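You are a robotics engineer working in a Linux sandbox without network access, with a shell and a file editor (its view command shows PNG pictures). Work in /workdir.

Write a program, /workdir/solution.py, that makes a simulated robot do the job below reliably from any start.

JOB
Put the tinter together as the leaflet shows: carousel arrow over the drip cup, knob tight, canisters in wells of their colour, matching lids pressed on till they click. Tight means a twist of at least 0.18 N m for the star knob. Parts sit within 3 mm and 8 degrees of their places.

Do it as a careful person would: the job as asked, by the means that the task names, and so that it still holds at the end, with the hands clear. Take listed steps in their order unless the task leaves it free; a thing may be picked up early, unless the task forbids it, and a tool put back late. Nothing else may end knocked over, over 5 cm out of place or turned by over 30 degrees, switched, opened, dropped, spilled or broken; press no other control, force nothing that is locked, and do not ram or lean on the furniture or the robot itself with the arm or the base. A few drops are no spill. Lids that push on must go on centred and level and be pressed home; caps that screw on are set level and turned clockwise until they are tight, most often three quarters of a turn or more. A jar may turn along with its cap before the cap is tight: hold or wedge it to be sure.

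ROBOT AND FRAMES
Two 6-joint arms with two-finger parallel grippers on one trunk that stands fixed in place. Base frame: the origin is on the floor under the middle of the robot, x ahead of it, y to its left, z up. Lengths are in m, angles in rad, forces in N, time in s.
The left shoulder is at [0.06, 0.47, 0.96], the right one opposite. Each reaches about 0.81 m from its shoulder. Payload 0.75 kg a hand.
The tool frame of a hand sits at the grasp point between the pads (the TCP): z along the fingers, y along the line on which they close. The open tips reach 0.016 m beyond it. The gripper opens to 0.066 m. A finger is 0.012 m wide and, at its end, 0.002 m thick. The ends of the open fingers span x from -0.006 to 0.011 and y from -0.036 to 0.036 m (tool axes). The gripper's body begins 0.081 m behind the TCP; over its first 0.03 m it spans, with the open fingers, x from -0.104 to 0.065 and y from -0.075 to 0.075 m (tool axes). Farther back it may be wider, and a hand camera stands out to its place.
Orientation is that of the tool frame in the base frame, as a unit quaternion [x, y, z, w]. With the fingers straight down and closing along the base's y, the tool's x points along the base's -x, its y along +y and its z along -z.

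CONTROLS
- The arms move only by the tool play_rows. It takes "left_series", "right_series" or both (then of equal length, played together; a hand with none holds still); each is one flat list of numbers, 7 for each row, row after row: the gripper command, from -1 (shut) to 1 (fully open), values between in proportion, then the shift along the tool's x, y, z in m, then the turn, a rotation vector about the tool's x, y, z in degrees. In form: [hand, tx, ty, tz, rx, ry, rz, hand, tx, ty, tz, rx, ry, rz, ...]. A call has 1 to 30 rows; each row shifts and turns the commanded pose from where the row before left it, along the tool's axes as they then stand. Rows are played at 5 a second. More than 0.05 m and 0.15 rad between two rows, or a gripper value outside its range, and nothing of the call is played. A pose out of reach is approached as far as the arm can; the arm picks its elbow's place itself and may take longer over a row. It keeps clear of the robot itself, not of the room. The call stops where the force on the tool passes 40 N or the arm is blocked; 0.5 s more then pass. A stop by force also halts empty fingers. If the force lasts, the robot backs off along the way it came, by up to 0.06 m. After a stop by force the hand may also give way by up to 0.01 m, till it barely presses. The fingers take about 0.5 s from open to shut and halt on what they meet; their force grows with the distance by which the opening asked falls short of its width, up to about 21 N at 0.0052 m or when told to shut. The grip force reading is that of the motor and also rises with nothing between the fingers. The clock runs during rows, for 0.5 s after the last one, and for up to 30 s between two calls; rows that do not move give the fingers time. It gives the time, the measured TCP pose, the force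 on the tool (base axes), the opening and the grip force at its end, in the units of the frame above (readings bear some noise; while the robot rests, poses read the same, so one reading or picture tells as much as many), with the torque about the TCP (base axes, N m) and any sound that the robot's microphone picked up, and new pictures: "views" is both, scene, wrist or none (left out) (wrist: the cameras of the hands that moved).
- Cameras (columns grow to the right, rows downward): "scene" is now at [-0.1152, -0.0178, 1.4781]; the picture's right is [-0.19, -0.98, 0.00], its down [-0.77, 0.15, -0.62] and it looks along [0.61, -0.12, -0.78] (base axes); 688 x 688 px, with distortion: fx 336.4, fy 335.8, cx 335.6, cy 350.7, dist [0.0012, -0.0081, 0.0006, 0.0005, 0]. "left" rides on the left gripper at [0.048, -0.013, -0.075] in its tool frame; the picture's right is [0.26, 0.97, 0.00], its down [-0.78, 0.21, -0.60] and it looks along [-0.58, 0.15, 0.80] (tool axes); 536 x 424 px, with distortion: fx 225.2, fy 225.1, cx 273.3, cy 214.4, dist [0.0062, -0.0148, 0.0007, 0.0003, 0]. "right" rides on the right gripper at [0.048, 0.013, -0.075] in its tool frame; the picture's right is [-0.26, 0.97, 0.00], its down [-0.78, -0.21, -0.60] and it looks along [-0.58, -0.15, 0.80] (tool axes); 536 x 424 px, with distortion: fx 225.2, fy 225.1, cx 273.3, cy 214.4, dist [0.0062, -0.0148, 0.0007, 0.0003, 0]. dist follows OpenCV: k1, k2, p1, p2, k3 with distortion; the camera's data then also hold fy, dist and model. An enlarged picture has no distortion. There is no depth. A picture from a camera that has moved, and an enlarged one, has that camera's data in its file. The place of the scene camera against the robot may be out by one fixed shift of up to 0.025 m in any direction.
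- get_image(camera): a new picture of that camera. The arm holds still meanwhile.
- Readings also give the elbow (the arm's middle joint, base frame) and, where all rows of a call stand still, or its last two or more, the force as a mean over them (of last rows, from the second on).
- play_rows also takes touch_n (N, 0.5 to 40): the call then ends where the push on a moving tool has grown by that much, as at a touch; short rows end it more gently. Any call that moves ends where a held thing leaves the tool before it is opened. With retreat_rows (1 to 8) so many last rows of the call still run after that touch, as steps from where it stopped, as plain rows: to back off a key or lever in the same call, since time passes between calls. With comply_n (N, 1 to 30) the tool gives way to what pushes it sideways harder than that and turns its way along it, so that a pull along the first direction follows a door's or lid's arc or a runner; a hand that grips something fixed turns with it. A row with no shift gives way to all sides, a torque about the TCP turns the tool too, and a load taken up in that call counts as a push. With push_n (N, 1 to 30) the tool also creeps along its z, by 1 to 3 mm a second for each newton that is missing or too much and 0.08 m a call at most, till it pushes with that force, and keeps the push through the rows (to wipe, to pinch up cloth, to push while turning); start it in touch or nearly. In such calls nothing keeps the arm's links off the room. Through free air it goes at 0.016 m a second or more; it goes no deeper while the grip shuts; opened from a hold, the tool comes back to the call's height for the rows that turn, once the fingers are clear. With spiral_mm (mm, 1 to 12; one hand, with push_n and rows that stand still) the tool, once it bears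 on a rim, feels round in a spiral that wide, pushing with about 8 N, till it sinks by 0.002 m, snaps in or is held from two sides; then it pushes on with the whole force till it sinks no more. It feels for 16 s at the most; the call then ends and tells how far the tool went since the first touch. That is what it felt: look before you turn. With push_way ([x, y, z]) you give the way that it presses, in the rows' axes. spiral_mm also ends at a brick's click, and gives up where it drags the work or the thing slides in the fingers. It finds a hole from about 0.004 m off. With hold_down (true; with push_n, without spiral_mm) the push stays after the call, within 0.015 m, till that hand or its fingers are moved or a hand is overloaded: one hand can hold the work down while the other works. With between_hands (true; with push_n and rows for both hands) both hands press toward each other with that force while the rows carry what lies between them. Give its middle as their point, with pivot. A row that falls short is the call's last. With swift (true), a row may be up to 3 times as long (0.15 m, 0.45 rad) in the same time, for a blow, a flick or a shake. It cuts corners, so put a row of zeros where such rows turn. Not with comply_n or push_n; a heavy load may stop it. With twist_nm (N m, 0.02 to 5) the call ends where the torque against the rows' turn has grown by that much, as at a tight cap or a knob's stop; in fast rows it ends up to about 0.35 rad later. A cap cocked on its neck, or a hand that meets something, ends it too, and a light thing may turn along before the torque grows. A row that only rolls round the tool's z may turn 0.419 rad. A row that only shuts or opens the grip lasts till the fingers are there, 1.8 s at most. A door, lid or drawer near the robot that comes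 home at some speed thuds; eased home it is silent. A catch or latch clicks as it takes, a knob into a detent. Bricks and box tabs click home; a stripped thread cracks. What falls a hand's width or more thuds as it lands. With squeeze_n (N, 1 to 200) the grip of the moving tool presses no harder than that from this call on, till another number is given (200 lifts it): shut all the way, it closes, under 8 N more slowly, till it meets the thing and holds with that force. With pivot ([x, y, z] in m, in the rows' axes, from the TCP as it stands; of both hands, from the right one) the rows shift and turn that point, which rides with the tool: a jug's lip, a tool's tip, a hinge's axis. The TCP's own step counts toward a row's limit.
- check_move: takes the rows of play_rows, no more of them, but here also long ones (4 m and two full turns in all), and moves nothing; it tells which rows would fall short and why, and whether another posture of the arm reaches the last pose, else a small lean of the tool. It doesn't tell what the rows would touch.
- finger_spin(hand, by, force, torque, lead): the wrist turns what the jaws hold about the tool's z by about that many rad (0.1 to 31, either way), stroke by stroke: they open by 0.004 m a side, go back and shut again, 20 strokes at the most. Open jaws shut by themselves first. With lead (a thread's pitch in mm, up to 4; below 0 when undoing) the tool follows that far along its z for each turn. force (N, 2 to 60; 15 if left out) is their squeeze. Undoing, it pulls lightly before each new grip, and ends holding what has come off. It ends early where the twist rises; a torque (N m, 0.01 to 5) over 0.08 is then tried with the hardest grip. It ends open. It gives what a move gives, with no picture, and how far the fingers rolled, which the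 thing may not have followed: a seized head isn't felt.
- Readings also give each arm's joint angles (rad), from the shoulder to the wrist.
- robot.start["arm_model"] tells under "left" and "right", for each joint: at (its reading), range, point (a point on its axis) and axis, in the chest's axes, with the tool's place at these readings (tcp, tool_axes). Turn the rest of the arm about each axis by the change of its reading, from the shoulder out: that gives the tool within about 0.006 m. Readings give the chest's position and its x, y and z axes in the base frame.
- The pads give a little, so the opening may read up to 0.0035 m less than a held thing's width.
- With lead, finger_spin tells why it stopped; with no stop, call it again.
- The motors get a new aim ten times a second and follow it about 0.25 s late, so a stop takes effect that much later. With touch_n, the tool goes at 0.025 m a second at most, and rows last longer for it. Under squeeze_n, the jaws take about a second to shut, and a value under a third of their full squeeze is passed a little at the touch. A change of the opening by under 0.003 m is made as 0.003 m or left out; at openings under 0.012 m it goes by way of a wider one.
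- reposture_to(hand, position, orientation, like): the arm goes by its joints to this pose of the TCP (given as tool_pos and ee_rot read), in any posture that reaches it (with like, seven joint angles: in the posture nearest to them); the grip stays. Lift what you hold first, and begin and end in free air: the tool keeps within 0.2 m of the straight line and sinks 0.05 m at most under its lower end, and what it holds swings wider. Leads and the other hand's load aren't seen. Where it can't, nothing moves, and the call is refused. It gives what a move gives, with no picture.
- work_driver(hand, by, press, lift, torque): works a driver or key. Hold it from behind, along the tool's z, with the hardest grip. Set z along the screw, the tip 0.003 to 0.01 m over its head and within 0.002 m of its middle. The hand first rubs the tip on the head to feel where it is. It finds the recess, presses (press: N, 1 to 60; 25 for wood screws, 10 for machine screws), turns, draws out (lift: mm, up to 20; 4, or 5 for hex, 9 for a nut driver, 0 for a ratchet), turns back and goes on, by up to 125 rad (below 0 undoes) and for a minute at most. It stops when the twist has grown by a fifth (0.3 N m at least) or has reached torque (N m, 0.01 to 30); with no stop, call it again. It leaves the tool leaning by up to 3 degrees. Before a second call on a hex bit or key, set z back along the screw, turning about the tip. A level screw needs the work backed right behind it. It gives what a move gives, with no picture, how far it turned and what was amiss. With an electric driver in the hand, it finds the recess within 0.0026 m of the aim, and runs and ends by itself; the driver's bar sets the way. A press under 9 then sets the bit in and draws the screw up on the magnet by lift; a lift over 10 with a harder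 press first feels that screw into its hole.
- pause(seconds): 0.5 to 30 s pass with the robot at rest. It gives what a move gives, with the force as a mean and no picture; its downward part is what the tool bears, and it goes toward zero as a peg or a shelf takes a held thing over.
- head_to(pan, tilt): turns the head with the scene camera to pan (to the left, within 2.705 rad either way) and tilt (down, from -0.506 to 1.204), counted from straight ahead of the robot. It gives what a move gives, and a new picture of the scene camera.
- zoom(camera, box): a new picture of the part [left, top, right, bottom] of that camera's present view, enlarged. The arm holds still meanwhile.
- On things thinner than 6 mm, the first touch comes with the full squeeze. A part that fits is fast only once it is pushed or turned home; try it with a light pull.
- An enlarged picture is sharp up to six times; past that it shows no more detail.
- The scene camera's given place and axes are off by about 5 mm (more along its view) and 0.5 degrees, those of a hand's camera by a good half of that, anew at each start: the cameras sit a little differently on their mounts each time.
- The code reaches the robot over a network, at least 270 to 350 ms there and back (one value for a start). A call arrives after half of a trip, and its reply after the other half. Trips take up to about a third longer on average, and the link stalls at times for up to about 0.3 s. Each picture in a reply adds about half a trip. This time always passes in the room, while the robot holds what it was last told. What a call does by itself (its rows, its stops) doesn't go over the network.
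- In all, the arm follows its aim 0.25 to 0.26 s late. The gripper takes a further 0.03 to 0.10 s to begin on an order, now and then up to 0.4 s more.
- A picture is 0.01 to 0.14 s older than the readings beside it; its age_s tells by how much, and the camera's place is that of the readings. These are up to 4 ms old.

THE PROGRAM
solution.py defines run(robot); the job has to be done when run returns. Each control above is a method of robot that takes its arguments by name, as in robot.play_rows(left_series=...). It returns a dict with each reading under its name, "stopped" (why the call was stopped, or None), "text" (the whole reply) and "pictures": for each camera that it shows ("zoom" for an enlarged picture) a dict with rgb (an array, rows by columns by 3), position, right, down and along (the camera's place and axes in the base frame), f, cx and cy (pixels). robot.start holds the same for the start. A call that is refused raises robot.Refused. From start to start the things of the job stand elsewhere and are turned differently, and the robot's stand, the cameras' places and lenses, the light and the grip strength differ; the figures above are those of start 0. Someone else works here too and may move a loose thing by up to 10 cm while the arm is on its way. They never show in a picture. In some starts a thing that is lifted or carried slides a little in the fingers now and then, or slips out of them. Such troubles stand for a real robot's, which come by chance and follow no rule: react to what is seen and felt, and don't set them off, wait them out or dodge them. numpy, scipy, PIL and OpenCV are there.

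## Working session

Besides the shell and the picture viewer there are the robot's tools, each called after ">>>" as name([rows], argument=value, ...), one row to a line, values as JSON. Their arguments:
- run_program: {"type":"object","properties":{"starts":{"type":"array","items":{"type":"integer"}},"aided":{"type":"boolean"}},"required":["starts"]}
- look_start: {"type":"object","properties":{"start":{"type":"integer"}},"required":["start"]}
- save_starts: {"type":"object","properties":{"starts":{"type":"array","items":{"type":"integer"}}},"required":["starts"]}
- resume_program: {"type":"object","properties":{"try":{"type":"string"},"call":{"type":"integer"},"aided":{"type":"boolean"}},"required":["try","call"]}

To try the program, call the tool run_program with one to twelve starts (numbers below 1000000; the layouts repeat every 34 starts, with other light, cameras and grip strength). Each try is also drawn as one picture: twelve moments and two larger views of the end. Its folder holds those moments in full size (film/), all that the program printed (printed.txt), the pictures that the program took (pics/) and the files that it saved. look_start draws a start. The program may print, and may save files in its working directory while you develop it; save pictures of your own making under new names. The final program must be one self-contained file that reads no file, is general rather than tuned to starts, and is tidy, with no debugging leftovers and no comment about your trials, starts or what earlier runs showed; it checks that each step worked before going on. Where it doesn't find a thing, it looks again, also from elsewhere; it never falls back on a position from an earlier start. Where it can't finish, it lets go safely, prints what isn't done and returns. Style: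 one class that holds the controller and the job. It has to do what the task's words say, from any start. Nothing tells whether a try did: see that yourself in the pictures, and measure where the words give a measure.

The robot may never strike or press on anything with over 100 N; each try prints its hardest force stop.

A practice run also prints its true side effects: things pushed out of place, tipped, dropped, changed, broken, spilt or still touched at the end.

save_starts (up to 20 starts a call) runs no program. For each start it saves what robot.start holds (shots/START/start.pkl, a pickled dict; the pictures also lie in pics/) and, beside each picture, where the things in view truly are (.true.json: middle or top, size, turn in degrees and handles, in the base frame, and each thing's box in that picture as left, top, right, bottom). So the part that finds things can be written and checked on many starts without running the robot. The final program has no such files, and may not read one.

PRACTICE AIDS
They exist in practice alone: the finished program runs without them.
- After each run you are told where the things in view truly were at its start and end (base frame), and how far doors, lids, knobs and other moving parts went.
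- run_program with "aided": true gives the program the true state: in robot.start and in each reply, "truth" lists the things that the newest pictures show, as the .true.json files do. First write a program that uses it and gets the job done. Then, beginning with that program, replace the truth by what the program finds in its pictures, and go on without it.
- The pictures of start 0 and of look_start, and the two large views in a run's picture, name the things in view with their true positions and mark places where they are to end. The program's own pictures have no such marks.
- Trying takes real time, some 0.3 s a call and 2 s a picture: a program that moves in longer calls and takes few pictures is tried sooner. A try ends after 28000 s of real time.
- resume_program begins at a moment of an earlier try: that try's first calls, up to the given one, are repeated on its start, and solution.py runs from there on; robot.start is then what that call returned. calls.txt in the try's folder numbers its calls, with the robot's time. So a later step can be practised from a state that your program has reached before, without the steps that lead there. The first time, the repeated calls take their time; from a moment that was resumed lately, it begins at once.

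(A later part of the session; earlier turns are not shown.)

```bash
cd /workdir; ls -R runs/003_start0; cat runs/003_start0/calls.txt; head -c 2500 runs/003_start0/printed.txt | tail -c 10; grep -v "drip cup" runs/003_start0/printed.txt | head -40
```

```text
runs/003_start0:
calls.txt
film
film.png
pics
printed.txt
solution.py

runs/003_start0/film:
00_0s.png
01_0s.png
02_3s.png
03_3s.png
04_3s.png
05_3s.png
06_8s.png
07_8s.png
08_8s.png
09_8s.png
10_8s.png
11_8s.png

runs/003_start0/pics:
000_left.json
000_left.png
000_right.json
000_right.png
000_scene.json
000_scene.png
002_scene.json
002_scene.png
003_zoom.json
003_zoom.png
004_zoom.json
004_zoom.png
005_zoom.json
005_zoom.png
006_zoom.json
006_zoom.png
007_zoom.json
007_zoom.png
008_zoom.json
008_zoom.png
009_zoom.json
009_zoom.png
010_zoom.json
010_zoom.png
011_zoom.json
011_zoom.png
012_zoom.json
012_zoom.png
1 2.6 s reposture_to
2 3.0 s get_image
3 3.6 s zoom
4 4.1 s zoom
5 4.6 s zoom
6 5.1 s zoom
7 5.6 s zoom
8 6.2 s zoom
9 6.7 s zoom
10 7.2 s zoom
11 7.7 s zoom
12 8.1 s zoom
.06, 0.04]time_s: 2.6
left_tool_pos: [0.302, 0.5997, 1.0946]
left_ee_rot: [0.001, 1.0, -0.004, -0.009]
left_contact_force: [2.8, 0.8, 0.9]
left_wrist_torque: [-0.02, 0.06, 0.04]
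left_gripper_width: 0.0661
left_grasp_force: 0.1
left_joint angles: [-0.49, -0.262, 0.0, 1.735, -0.002, 1.689, -0.494]
left_elbow: [0.0419, 0.4609, 1.2649]
right_tool_pos: [0.2385, -0.7826, 1.105]
right_ee_rot: [0.001, 1.0, 0.009, -0.004]
right_contact_force: [0.1, -0.3, 0.6]
right_wrist_torque: [-0.03, 0.03, 0.01]
right_gripper_width: 0.0661
right_grasp_force: 0.2
right_joint angles: [-1.052, 0.026, 0.0, 1.389, 0.0, 1.745, -1.052]
right_elbow: [0.0931, -0.5289, 1.2582]
chest position: [0.0002, -0.0001, 0.9599]
chest axes: [[1.0, 0.0001, 0.0], [-0.0001, 1.0, 0.0], [0.0, 0.0, 1.0]]
head pan, tilt: [-0.19, 0.895]
dict_keys(['stopped', 'text', 'taken', 'truth', 'pictures'])
{'position': array([-0.1152, -0.0178,  1.4781]), 'right': array([-0.1894, -0.9819,  0.    ]), 'down': array([-0.7666,  0.1479, -0.6248]), 'along': array([ 0.6135, -0.1183, -0.7808]), 'f': 1355.3, 'cx': 649.4, 'cy': 650.3, 'age_s': 0.041, 'rgb': (688, 688, 3)}
{'position': array([-0.1152, -0.0178,  1.4781]), 'right': array([-0.1894, -0.9819,  0.    ]), 'down': array([-0.7666,  0.1479, -0.6248]), 'along': array([ 0.6135, -0.1184, -0.7808]), 'f': 2709.2, 'cx': 1256.6, 'cy': 1218.7, 'age_s': 0.029, 'rgb': (688, 688, 3)}
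{'position': array([-0.1152, -0.0178,  1.4781]), 'right': array([-0.1894, -0.9819,  0.    ]), 'down': array([-0.7666,  0.1479, -0.6248]), 'along': array([ 0.6135, -0.1184, -0.7808]), 'f': 2709.2, 'cx': 651.3, 'cy': 1258.4, 'age_s': 0.037, 'rgb': (688, 688, 3)}
{'position': array([-0.1152, -0.0178,  1.4781]), 'right': array([-0.1894, -0.9819,  0.    ]), 'down': array([-0.7666,  0.1479, -0.6248]), 'along': array([ 0.6135, -0.1184, -0.7808]), 'f': 2712.0, 'cx': 1176.0, 'cy': 814.7, 'age_s': 0.048, 'rgb': (688, 688, 3)}
{'position': array([-0.1152, -0.0178,  1.4781]), 'right': array([-0.1894, -0.9819,  0.    ]), 'down': array([-0.7666,  0.1479, -0.6248]), 'along': array([ 0.6135, -0.1184, -0.7808]), 'f': 2714.7, 'cx': 611.2, 'cy': 895.7, 'age_s': 0.026, 'rgb': (688, 688, 3)}
{'position': array([-0.1152, -0.0178,  1.4781]), 'right': array([-0.1894, -0.9819,  0.    ]), 'down': array([-0.7666,  0.1479, -0.6248]), 'along': array([ 0.6135, -0.1184, -0.7808]), 'f': 2307.9, 'cx': 931.5, 'cy': 280.2, 'age_s': 0.037, 'rgb': (688, 688, 3)}
{'position': array([-0.1152, -0.0178,  1.4781]), 'right': array([-0.1894, -0.9819,  0.    ]), 'down': array([-0.7666,  0.1479, -0.6248]), 'along': array([ 0.6135, -0.1184, -0.7808]), 'f': 2309.9, 'cx': 313.6, 'cy': 417.5, 'age_s': 0.025, 'rgb': (688, 688, 3)}
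{'position': array([-0.1152, -0.0178,  1.4781]), 'right': array([-0.1894, -0.9819,  0.    ]), 'down': array([-0.7666,  0.1479, -0.6248]), 'along': array([ 0.6135, -0.1184, -0.7808]), 'f': 2098.2, 'cx': -26.5, 'cy': 723.5, 'age_s': 0.026, 'rgb': (688, 688, 3)}
{'position': array([-0.1152, -0.0178,  1.4781]), 'right': array([-0.1894, -0.9819,  0.    ]), 'down': array([-0.7666,  0.1479, -0.6248]), 'along': array([ 0.6135, -0.1184, -0.7808]), 'f': 1653.0, 'cx': -144.4, 'cy': 273.7, 'age_s': 0.04, 'rgb': (688, 688, 3)}
{'position': array([-0.1152, -0.0178,  1.4781]), 'right': array([-0.1894, -0.9819,  0.    ]), 'down': array([-0.7666,  0.1479, -0.6248]), 'along': array([ 0.6135, -0.1184, -0.7808]), 'f': 2307.9, 'cx': 1378.3, 'cy': 211.5, 'age_s': 0.031, 'rgb': (688, 688, 3)}
6.86 times; it has an f, cx and cy of its own
```

View /workdir/runs/003_start0/film.png

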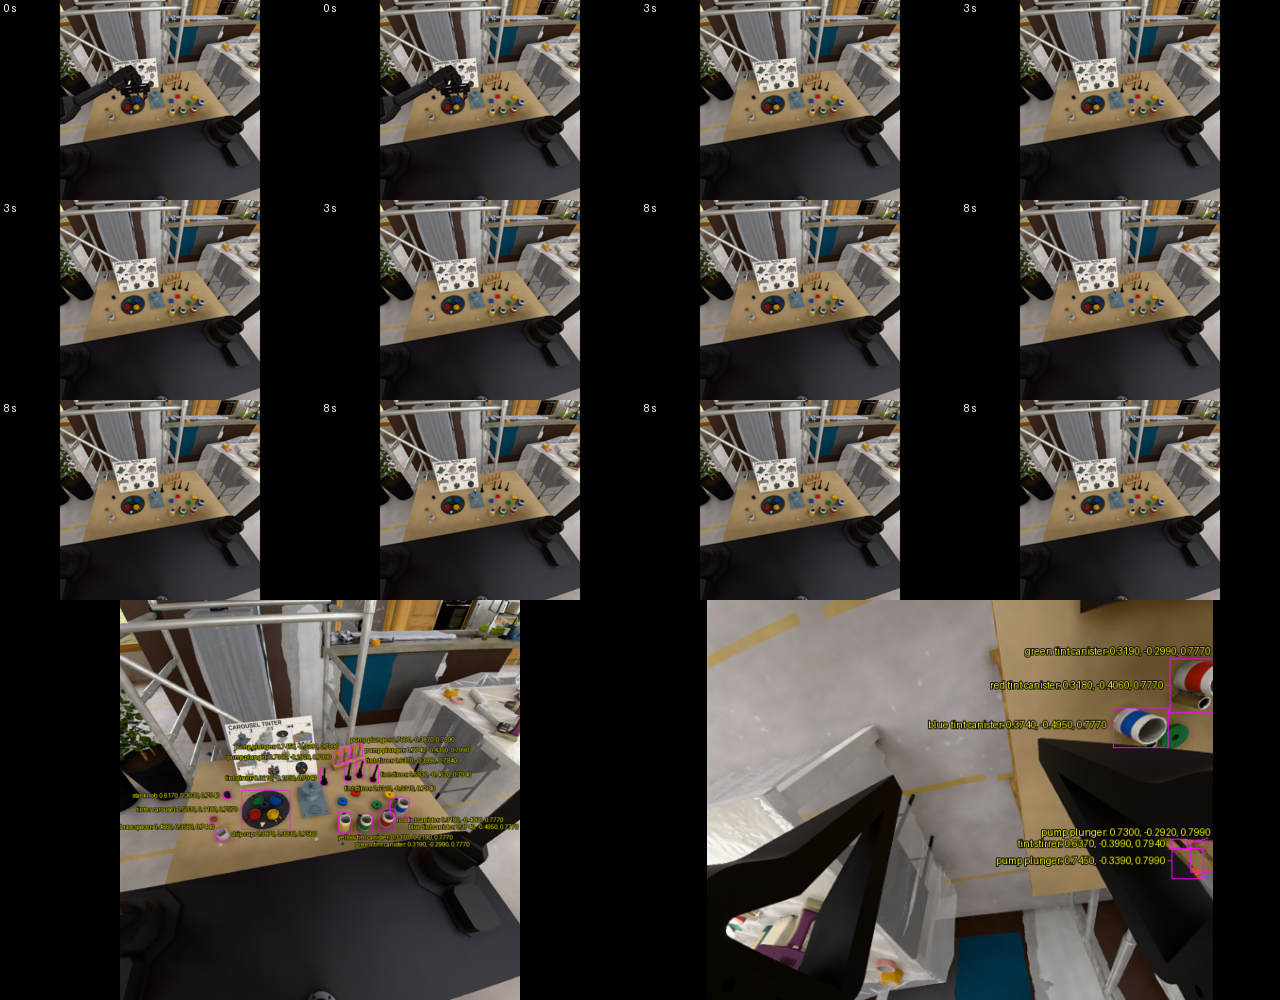

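```bash
cd /workdir; mkdir -p tools; cat > tools/mont.py <<'EOF'
import sys
from PIL import Image, ImageDraw
out=sys.argv[1]; cols=int(sys.argv[2]); sc=float(sys.argv[3]); fs=sys.argv[4:]
ims=[Image.open(f).convert('RGB') for f in fs]
ims=[i.resize((int(i.width*sc),int(i.height*sc)),Image.LANCZOS) for i in ims]
w=max(i.width for i in ims); h=max(i.height for i in ims)
rows=(len(ims)+cols-1)//cols
W=Image.new('RGB',(w*cols,h*rows))
for k,i in enumerate(ims):
    ImageDraw.Draw(i).text((2,2),fs[k].split('/')[-1][:-4],fill=(255,255,0))
    W.paste(i,((k%cols)*w,(k//cols)*h))
W.save(out)
EOF
P=runs/003_start0/pics; python3 tools/mont.py pics/a.png 2 1 $P/004_zoom.png $P/005_zoom.png $P/006_zoom.png $P/007_zoom.png; python3 tools/mont.py pics/b.png 3 1 $P/008_zoom.png $P/009_zoom.png $P/010_zoom.png $P/011_zoom.png $P/012_zoom.png $P/003_zoom.png
```

```text
(no output)
```

View /workdir/pics/a.png

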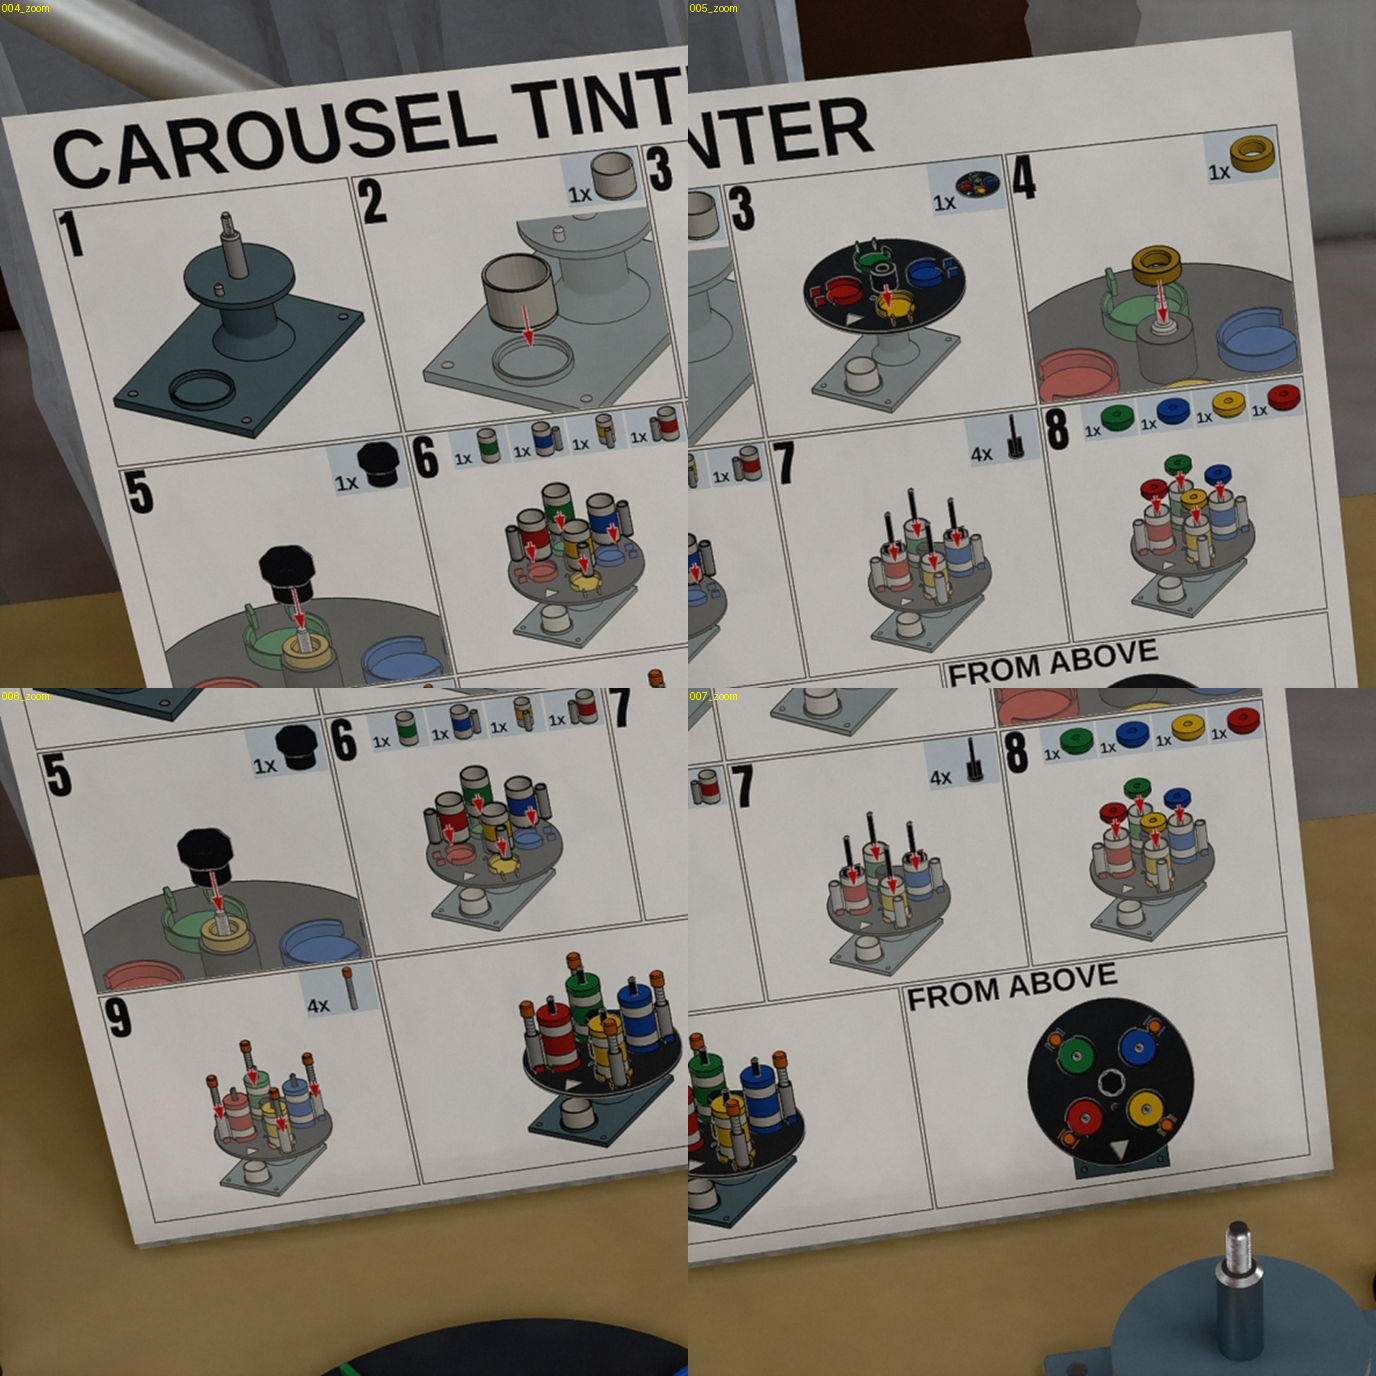

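View /workdir/pics/b.png

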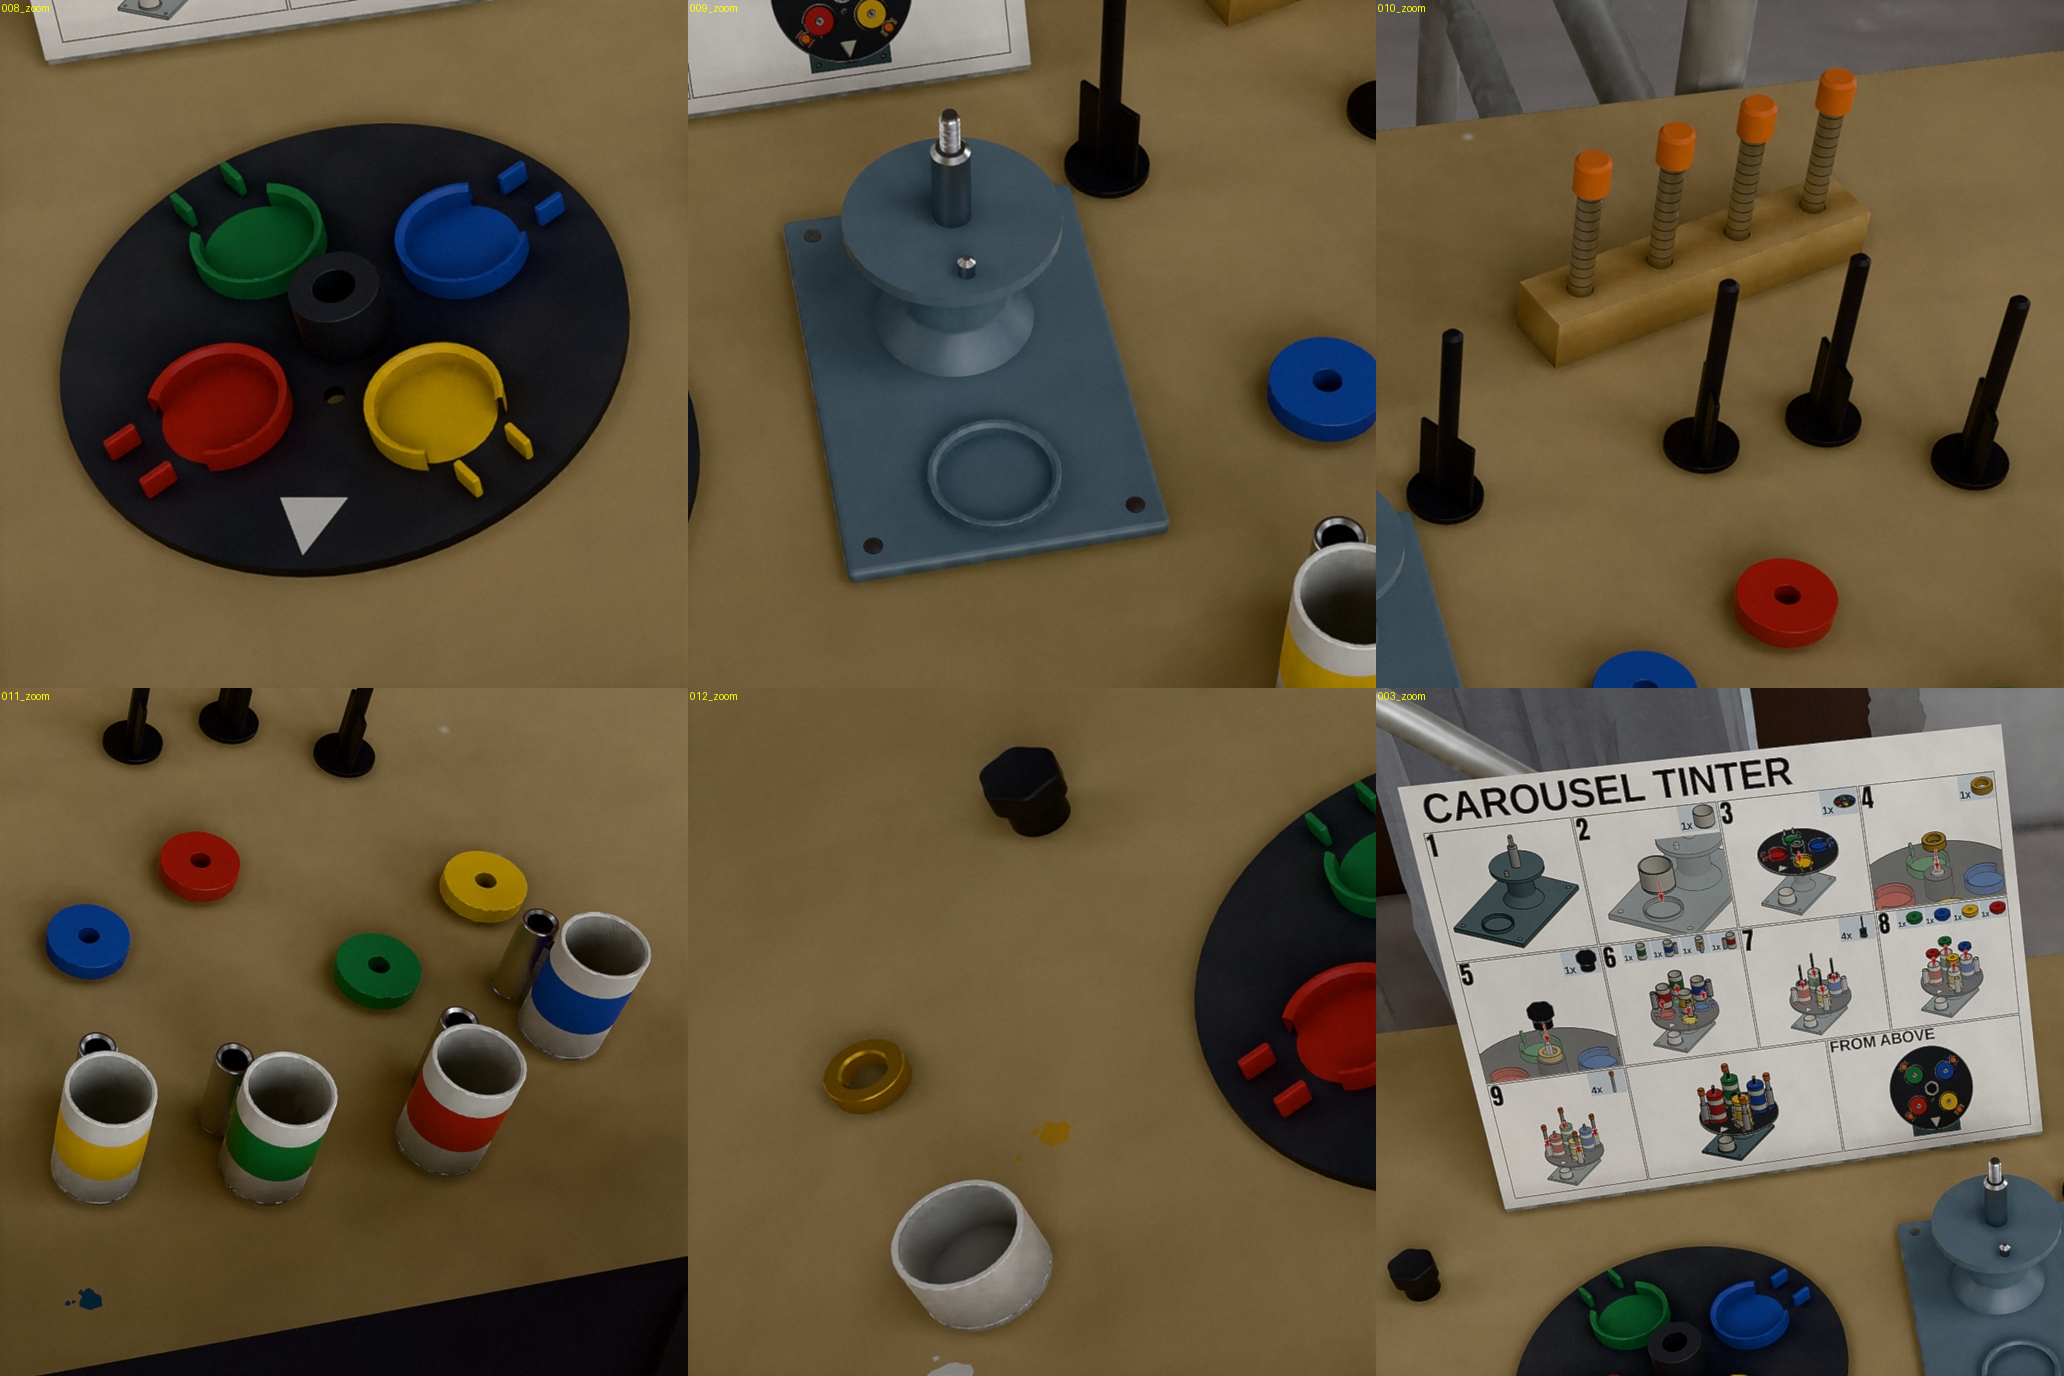

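```bash
cd /workdir; cat > tools/dist.py <<'EOF'
import json,pickle,numpy as np
np.set_printoptions(precision=3,suppress=True,linewidth=200)
from collections import defaultdict
D=defaultdict(list)
for s in range(34):
    th={}
    for c in ('scene','left','right'):
        for t in json.load(open(f'shots/{s}/pics/000_{c}.true.json'))['things']:
            th[(t['name'],tuple(t['centre']))]=t
    d=pickle.load(open(f'shots/{s}/start.pkl','rb'))
    p=d['pictures']['scene']
    print(s,len(th),p['position'],round(p['f']),p['rgb'].shape[:2],d['head pan, tilt'],d['left_tool_pos'],d['right_tool_pos'],round(d['pictures']['left']['f']),d['pictures']['left']['rgb'].shape[:2])
    for t in th.values(): D[t['name']].append(t['centre']+[t['yaw']]+t['size']+t['foot_top_z'])
for n,v in D.items():
    v=np.array(v); sh=np.array([0.06,0.47 if v[:,1].mean()>0 else -0.47])
    r=np.linalg.norm(v[:,:2]-sh,axis=1)
    print(n,len(v),'\n  min',v.min(0),'\n  max',v.max(0),'reach',r.min().round(3),r.max().round(3))
EOF
python3 tools/dist.py
```

```text
0 16 [-0.115 -0.018  1.478] 336 (688, 688) [-0.19, 0.895] [0.2855, 0.045, 1.0445] [0.2381, -0.7823, 1.1051] 225 (424, 536)
1 16 [-0.12  -0.011  1.472] 362 (688, 688) [-0.131, 0.963] [0.284, 0.0558, 1.0673] [0.3674, -0.2992, 1.0325] 225 (424, 536)
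2 16 [-0.116 -0.003  1.476] 345 (688, 688) [-0.031, 0.922] [0.3514, 0.0236, 1.003] [0.389, -0.3888, 1.0718] 225 (424, 536)
3 16 [-0.104 -0.002  1.491] 317 (688, 688) [-0.019, 0.764] [0.3343, 0.1135, 1.0047] [0.2949, -0.1959, 1.1308] 225 (424, 536)
4 16 [-0.125 -0.002  1.466] 296 (688, 688) [-0.03, 1.03] [0.2821, 0.0634, 1.0505] [0.3793, -0.2392, 1.0054] 225 (424, 536)
5 16 [-0.123 -0.01   1.469] 315 (688, 688) [-0.115, 1.002] [0.3518, 0.0182, 1.003] [0.3532, -0.3742, 1.0422] 225 (424, 536)
6 16 [-0.119  0.     1.472] 361 (688, 688) [0.002, 0.969] [0.3415, 0.0901, 1.0044] [0.3411, -0.2421, 1.0849] 225 (424, 536)
7 16 [-0.125 -0.022  1.468] 296 (688, 688) [-0.264, 1.007] [0.3517, 0.0239, 1.003] [0.3553, -0.3143, 1.0662] 225 (424, 536)
8 16 [-0.122 -0.017  1.47 ] 313 (688, 688) [-0.201, 0.983] [0.3469, 0.0634, 1.0342] [0.3009, -0.2909, 1.1305] 225 (424, 536)
9 16 [-0.106  0.009  1.489] 297 (688, 688) [0.086, 0.787] [0.3472, 0.0633, 1.0037] [0.3497, -0.2282, 1.0388] 225 (424, 536)
10 16 [-0.117 -0.006  1.474] 306 (688, 688) [-0.063, 0.937] [0.2769, 0.0841, 1.0591] [0.304, -0.7408, 1.0938] 225 (424, 536)
11 16 [-0.114 -0.006  1.478] 298 (688, 688) [-0.068, 0.899] [0.284, 0.0533, 1.0688] [0.3355, -0.304, 1.0715] 225 (424, 536)
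12 16 [-0.111 -0.024  1.485] 334 (688, 688) [-0.241, 0.827] [0.2871, -0.0294, 1.0049] [0.3461, -0.447, 1.0991] 225 (424, 536)
13 16 [-0.11   0.005  1.483] 355 (688, 688) [0.051, 0.843] [0.3458, 0.0713, 1.0313] [0.3472, -0.2325, 1.029] 225 (424, 536)
14 16 [-0.118  0.004  1.472] 349 (688, 688) [0.044, 0.958] [0.337, 0.1074, 1.0046] [0.2977, -0.745, 1.066] 225 (424, 536)
15 16 [-0.111 -0.01   1.482] 351 (688, 688) [-0.106, 0.86] [0.3519, 0.0144, 1.0026] [0.4274, -0.3287, 1.0631] 225 (424, 536)
16 16 [-0.116 -0.008  1.476] 330 (688, 688) [-0.087, 0.923] [0.2886, -0.0027, 1.0037] [0.3459, -0.3261, 1.0966] 225 (424, 536)
17 16 [-0.117 -0.004  1.474] 370 (688, 688) [-0.042, 0.941] [0.3373, 0.1043, 1.0042] [0.3455, -0.236, 1.0811] 225 (424, 536)
18 16 [-0.119  0.005  1.472] 342 (688, 688) [0.052, 0.96] [0.3402, 0.0935, 1.004] [0.3454, -0.2355, 1.0689] 225 (424, 536)
19 16 [-0.105  0.001  1.49 ] 376 (688, 688) [0.007, 0.771] [0.3378, 0.1029, 1.0044] [0.3083, -0.1731, 1.0787] 225 (424, 536)
20 16 [-0.124  0.003  1.466] 336 (688, 688) [0.037, 1.026] [0.2715, 0.1019, 1.0813] [0.2929, -0.7465, 0.9962] 225 (424, 536)
21 16 [-0.1   -0.005  1.498] 324 (688, 688) [-0.049, 0.696] [0.3455, 0.0742, 1.0034] [0.3116, -0.1677, 1.0527] 225 (424, 536)
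22 16 [-0.11  -0.003  1.483] 327 (688, 688) [-0.031, 0.845] [0.3484, 0.0566, 1.004] [0.343, -0.2381, 1.0692] 225 (424, 536)
23 16 [-0.123 -0.001  1.467] 336 (688, 688) [-0.007, 1.018] [0.3369, 0.1065, 1.0042] [0.3301, -0.2565, 1.0727] 225 (424, 536)
24 16 [-0.104  0.004  1.491] 325 (688, 688) [0.033, 0.766] [0.3411, 0.0916, 1.0041] [0.2882, -0.752, 1.0432] 225 (424, 536)
25 16 [-0.121 -0.012  1.47 ] 371 (688, 688) [-0.14, 0.984] [0.2855, 0.0468, 1.0518] [0.4202, -0.3202, 1.0322] 225 (424, 536)
26 16 [-0.108  0.003  1.486] 322 (688, 688) [0.03, 0.815] [0.3315, 0.1236, 1.0273] [0.3696, -0.1929, 1.0061] 225 (424, 536)
27 16 [-0.115 -0.013  1.478] 336 (688, 688) [-0.138, 0.899] [0.3522, 0.0222, 1.0029] [0.2864, -0.2079, 1.1106] 225 (424, 536)
28 16 [-0.121 -0.009  1.47 ] 362 (688, 688) [-0.103, 0.983] [0.3465, 0.068, 1.0371] [0.3323, -0.2537, 1.0442] 225 (424, 536)
29 16 [-0.104 -0.002  1.49 ] 340 (688, 688) [-0.019, 0.771] [0.2816, 0.0694, 1.0838] [0.3026, -0.7405, 1.0673] 225 (424, 536)
30 16 [-0.122 -0.012  1.469] 346 (688, 688) [-0.143, 0.991] [0.3476, 0.0589, 1.0034] [0.4096, -0.3292, 1.0438] 225 (424, 536)
31 16 [-0.119 -0.001  1.472] 338 (688, 688) [-0.007, 0.962] [0.3302, 0.1256, 1.0048] [0.3192, -0.1513, 1.0369] 225 (424, 536)
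32 16 [-0.121  0.004  1.47 ] 334 (688, 688) [0.044, 0.99] [0.2857, 0.0482, 1.0526] [0.3031, -0.1834, 1.1084] 225 (424, 536)
33 16 [-0.112 -0.018  1.482] 299 (688, 688) [-0.188, 0.857] [0.3481, 0.0538, 1.0035] [0.3919, -0.3637, 1.1133] 225 (424, 536)
drip cup 34 
  min [   0.3      0.21     0.756 -120.       0.046    0.046    0.032    0.74     0.772] 
  max [  0.54    0.453   0.756 -55.      0.046   0.046   0.032   0.74    0.772] reach 0.257 0.481
tinter carousel 34 
  min [   0.429    0.025    0.757 -107.       0.228    0.228    0.034    0.74     0.774] 
  max [  0.587   0.251   0.757 -75.      0.228   0.228   0.034   0.74    0.774] reach 0.451 0.662
brass spacer 34 
  min [   0.387    0.235    0.744 -116.       0.03     0.03     0.009    0.74     0.749] 
  max [  0.645   0.456   0.744 -59.      0.03    0.03    0.009   0.74    0.749] reach 0.403 0.611
red tint canister 34 
  min [  0.295  -0.505   0.777 -34.      0.069   0.046   0.075   0.74    0.815] 
  max [ 0.446 -0.175  0.777 31.     0.069  0.046  0.075  0.74   0.815] reach 0.264 0.414
tint stirrer 136 
  min [  0.59   -0.596   0.794 -36.      0.039   0.039   0.108   0.74    0.848] 
  max [ 0.723 -0.102  0.794 38.     0.039  0.039  0.108  0.74   0.848] reach 0.533 0.691
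pump plunger 136 
  min [   0.674   -0.54     0.799 -113.       0.019    0.019    0.106    0.746    0.852] 
  max [  0.774  -0.162   0.799 -63.      0.019   0.019   0.106   0.746   0.852] reach 0.628 0.743
yellow tint canister 34 
  min [  0.314  -0.32    0.777 -33.      0.069   0.046   0.075   0.74    0.815] 
  max [ 0.451 -0.035  0.777 38.     0.069  0.046  0.075  0.74   0.815] reach 0.309 0.516
blue tint canister 34 
  min [  0.296  -0.61    0.777 -29.      0.069   0.046   0.075   0.74    0.815] 
  max [ 0.453 -0.315  0.777 34.     0.069  0.046  0.075  0.74   0.815] reach 0.253 0.407
green tint canister 34 
  min [  0.286  -0.44    0.777 -36.      0.069   0.046   0.075   0.74    0.815] 
  max [ 0.455 -0.119  0.777 35.     0.069  0.046  0.075  0.74   0.815] reach 0.301 0.528
star knob 33 
  min [   0.509    0.244    0.754 -129.       0.032    0.032    0.028    0.74     0.768] 
  max [  0.708   0.449   0.754 -52.      0.032   0.032   0.028   0.74    0.768] reach 0.457 0.677
red canister lid 1 
  min [  0.552  -0.336   0.748 -88.      0.048   0.048   0.017   0.74    0.757] 
  max [  0.552  -0.336   0.748 -88.      0.048   0.048   0.017   0.74    0.757] reach 0.51 0.51
```

```bash
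cd /workdir; cat > tools/common.py <<'EOF'
import json,pickle,numpy as np,cv2
from PIL import Image
np.set_printoptions(precision=4,suppress=True,linewidth=200)
def load(path):
    p=json.load(open(path+'.json'))
    p={k:(np.array(v) if isinstance(v,list) else v) for k,v in p.items()}
    p['rgb']=np.array(Image.open(path+'.png').convert('RGB'))
    return p
def proj(p,X):
    X=np.asarray(X,float)-p['position']
    x=X@p['right']; y=X@p['down']; z=X@p['along']
    x=x/z;y=y/z
    if 'dist' in p:
        k1,k2,p1,p2,k3=p['dist']; r=x*x+y*y; g=1+k1*r+k2*r*r+k3*r**3
        x,y=x*g+2*p1*x*y+p2*(r+2*x*x), y*g+p1*(r+2*y*y)+2*p2*x*y
    return np.stack([p['f']*x+p['cx'],p.get('fy',p['f'])*y+p['cy']],-1)
def hit(p,uv,z):
    uv=np.asarray(uv,float)
    x=(uv[...,0]-p['cx'])/p['f']; y=(uv[...,1]-p['cy'])/p.get('fy',p['f'])
    d=x[...,None]*p['right']+y[...,None]*p['down']+p['along']
    t=(z-p['position'][2])/d[...,2]
    return p['position']+d*t[...,None]
def top(p,z,x0=0.2,x1=0.85,y0=-0.7,y1=0.55,res=0.002):
    xs=np.arange(x1,x0,-res); ys=np.arange(y1,y0,-res)
    X=np.stack(np.broadcast_arrays(xs[:,None],ys[None,:],z),-1)
    uv=proj(p,X).astype(np.float32)
    return cv2.remap(p['rgb'],uv[...,0],uv[...,1],cv2.INTER_LINEAR)
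EOF
cat > /tmp/t.py <<'EOF'
import sys; sys.path.insert(0,'tools')
from common import *
ims=[]
for s in range(34):
    p=load(f'shots/{s}/pics/000_scene')
    im=top(p,0.745,res=0.003).copy()
    for t in json.load(open(f'shots/{s}/pics/000_scene.true.json'))['things']:
        c=t['centre']; cv2.circle(im,(int((0.55-c[1])/0.003),int((0.85-c[0])/0.003)),1,(255,0,255),-1)
    for sy in (0.47,-0.47):
        cv2.circle(im,(int((0.55-sy)/0.003),int((0.85-0.06)/0.003)),int(0.606/0.003),(0,255,255),1)
    cv2.putText(im,str(s),(2,15),0,0.5,(255,255,0))
    ims.append(im)
ims+= [ims[0]*0]
W=np.vstack([np.hstack(ims[i*5:i*5+5]) for i in range(7)])
Image.fromarray(W).save('pics/a.png'); print(W.shape)
EOF
python3 /tmp/t.py
```

```text
(1519, 2085, 3)
```

View /workdir/pics/a.png

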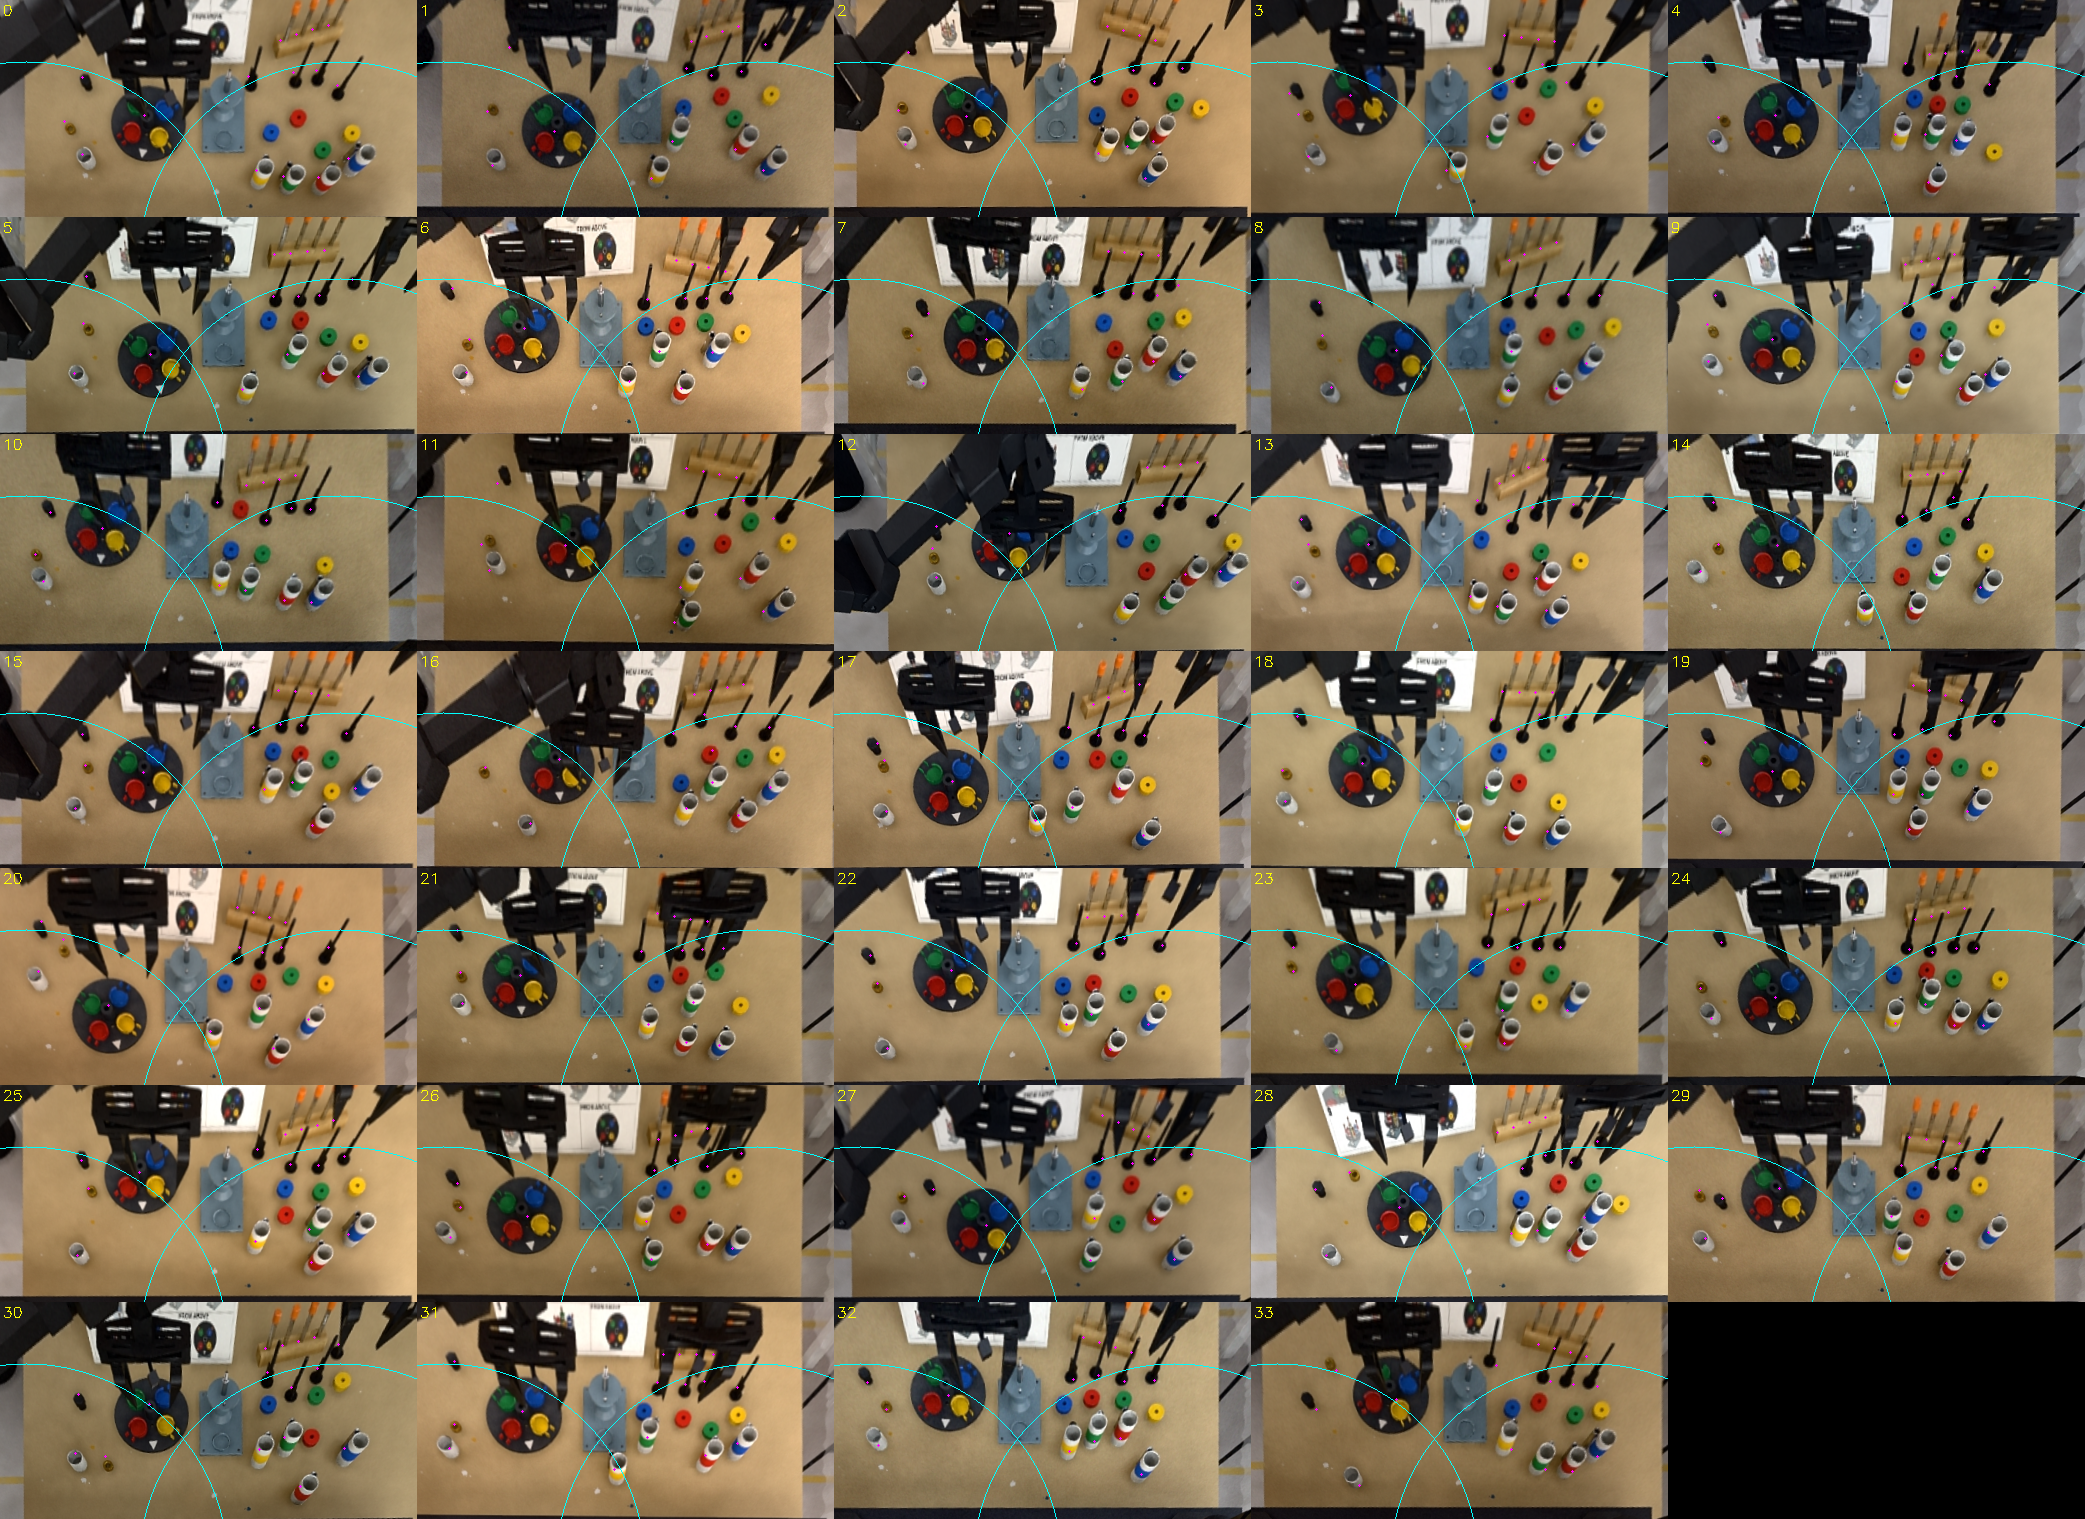

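```bash
cd /workdir; cat > /tmp/k.py <<'EOF'
import sys; sys.path.insert(0,'tools')
from common import *
from scipy.spatial.transform import Rotation as Rot
def fk(m,q):
    R=np.eye(3); t=np.zeros(3); pts=[];axs=[]
    for a,p,at,qi in zip(m['axis'],m['point'],m['at'],q):
        a=np.array(a);p=np.array(p)
        pts.append(R@p+t); axs.append(R@a)
        if not a.any(): continue
        Ri=Rot.from_rotvec(a/np.linalg.norm(a)*(qi-at)).as_matrix()
        t=t+R@(p-Ri@p); R=R@Ri
    return R@np.array(m['tcp'])+t, R@np.array(m['tool_axes']).T, np.array(pts), np.array(axs)
for s in (0,5):
  d=pickle.load(open(f'shots/{s}/start.pkl','rb'))
  for h in ('left','right'):
    m=d['arm_model'][h]
    p,R,pts,axs=fk(m,np.zeros(7))
    print(h,p,'\n',R,'\n',np.hstack([pts,axs]))
EOF
python3 /tmp/k.py
cat > solution.py <<'EOF'
import numpy as np, json, os, sys, time
from scipy.spatial.transform import Rotation as Rot
np.set_printoptions(precision=4,suppress=True,linewidth=200)
def run(robot):
    print(os.getcwd(), os.path.exists('/workdir/tools/common.py'), os.cpu_count(), sys.version)
    t=time.time()
    def show(tag,r):
        nonlocal t
        print(tag, r['time_s'], r['right_tool_pos'], r['right_ee_rot'], r['right_contact_force'], r['right_joint angles'], r['stopped'], 'real %.2f'%(time.time()-t)); t=time.time()
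    q=Rot.from_euler('z',20,degrees=True)*Rot.from_euler('y',180-30,degrees=True)
    r=robot.reposture_to(hand='right', position=[0.55,-0.25,0.95], orientation=list(q.as_quat())); show('rep',r); print(q.as_quat()); print(r.keys())
    for i in range(3):
        r=robot.play_rows(right_series=[1,0,0,0,0,0,0]); show('zero',r)
    print(r['text'])
    for ax in range(3):
        for sg in (1,-1):
            for i in range(8):
                row=[1,0,0,0,0,0,0]; row[1+ax]=0.001*sg
                r=robot.play_rows(right_series=row); show(f'ax{ax} {sg}',r)
    r=robot.get_image(camera='right'); print(time.time()-t); t=time.time()
    r=robot.zoom(camera='right',box=[170,110,370,310]); print(time.time()-t, r['pictures']['zoom']['rgb'].shape); t=time.time()
    r=robot.get_image(camera='scene'); print(time.time()-t); t=time.time()
    print(robot.check_move(right_series=[1,0,0,0.3,0,0,0]))
EOF
```

```text
left [0.1194 0.47   0.7997] 
 [[ 1.      0.001  -0.0009]
 [-0.001   1.     -0.    ]
 [ 0.0009 -0.      1.    ]] 
 [[ 0.06    0.47   -0.048   0.      0.     -1.    ]
 [ 0.06    0.47    0.      0.0001  1.      0.    ]
 [ 0.06    0.47    0.      0.      0.      0.    ]
 [ 0.1195  0.47    0.3     0.0001  1.     -0.    ]
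 [ 0.1195  0.47    0.5     0.0001 -0.     -1.    ]
 [ 0.1195  0.47    0.6     0.0001  1.     -0.    ]
 [ 0.1195  0.47    0.7047  0.0001  0.     -1.    ]]
right [ 0.1195 -0.4701  0.7996] 
 [[ 1.     -0.0007 -0.0009]
 [ 0.0007  1.      0.    ]
 [ 0.0008 -0.0001  1.    ]] 
 [[ 0.06   -0.47   -0.0481  0.      0.      1.    ]
 [ 0.06   -0.47   -0.      0.0001  1.      0.    ]
 [ 0.06   -0.47   -0.      0.      0.      0.    ]
 [ 0.1195 -0.47    0.3     0.0001  1.      0.    ]
 [ 0.1195 -0.47    0.5    -0.0002  0.      1.    ]
 [ 0.1195 -0.4699  0.6     0.0001  1.     -0.0001]
 [ 0.1196 -0.47    0.7047 -0.0001  0.      1.    ]]
left [0.1195 0.47   0.7996] 
 [[ 1.      0.0008 -0.0008]
 [-0.0008  1.     -0.0001]
 [ 0.0008  0.0001  1.    ]] 
 [[ 0.06    0.47   -0.0481  0.      0.     -1.    ]
 [ 0.06    0.47    0.      0.      1.      0.    ]
 [ 0.06    0.47    0.      0.      0.      0.    ]
 [ 0.1196  0.47    0.3     0.      1.      0.    ]
 [ 0.1195  0.47    0.5    -0.     -0.     -1.    ]
 [ 0.1196  0.47    0.5999 -0.      1.      0.    ]
 [ 0.1195  0.47    0.7047 -0.      0.0001 -1.    ]]
right [ 0.1196 -0.47    0.7998] 
 [[ 1.     -0.0006 -0.0009]
 [ 0.0007  1.      0.    ]
 [ 0.0009 -0.      1.    ]] 
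 [[ 0.06   -0.47   -0.048   0.      0.      1.    ]
 [ 0.06   -0.47    0.      0.0001  1.      0.    ]
 [ 0.06   -0.47    0.      0.      0.      0.    ]
 [ 0.1196 -0.47    0.3     0.0001  1.     -0.    ]
 [ 0.1196 -0.47    0.5    -0.0001  0.0001  1.    ]
 [ 0.1196 -0.47    0.6     0.0001  1.     -0.    ]
 [ 0.1196 -0.47    0.7048 -0.0001  0.      1.    ]]
```

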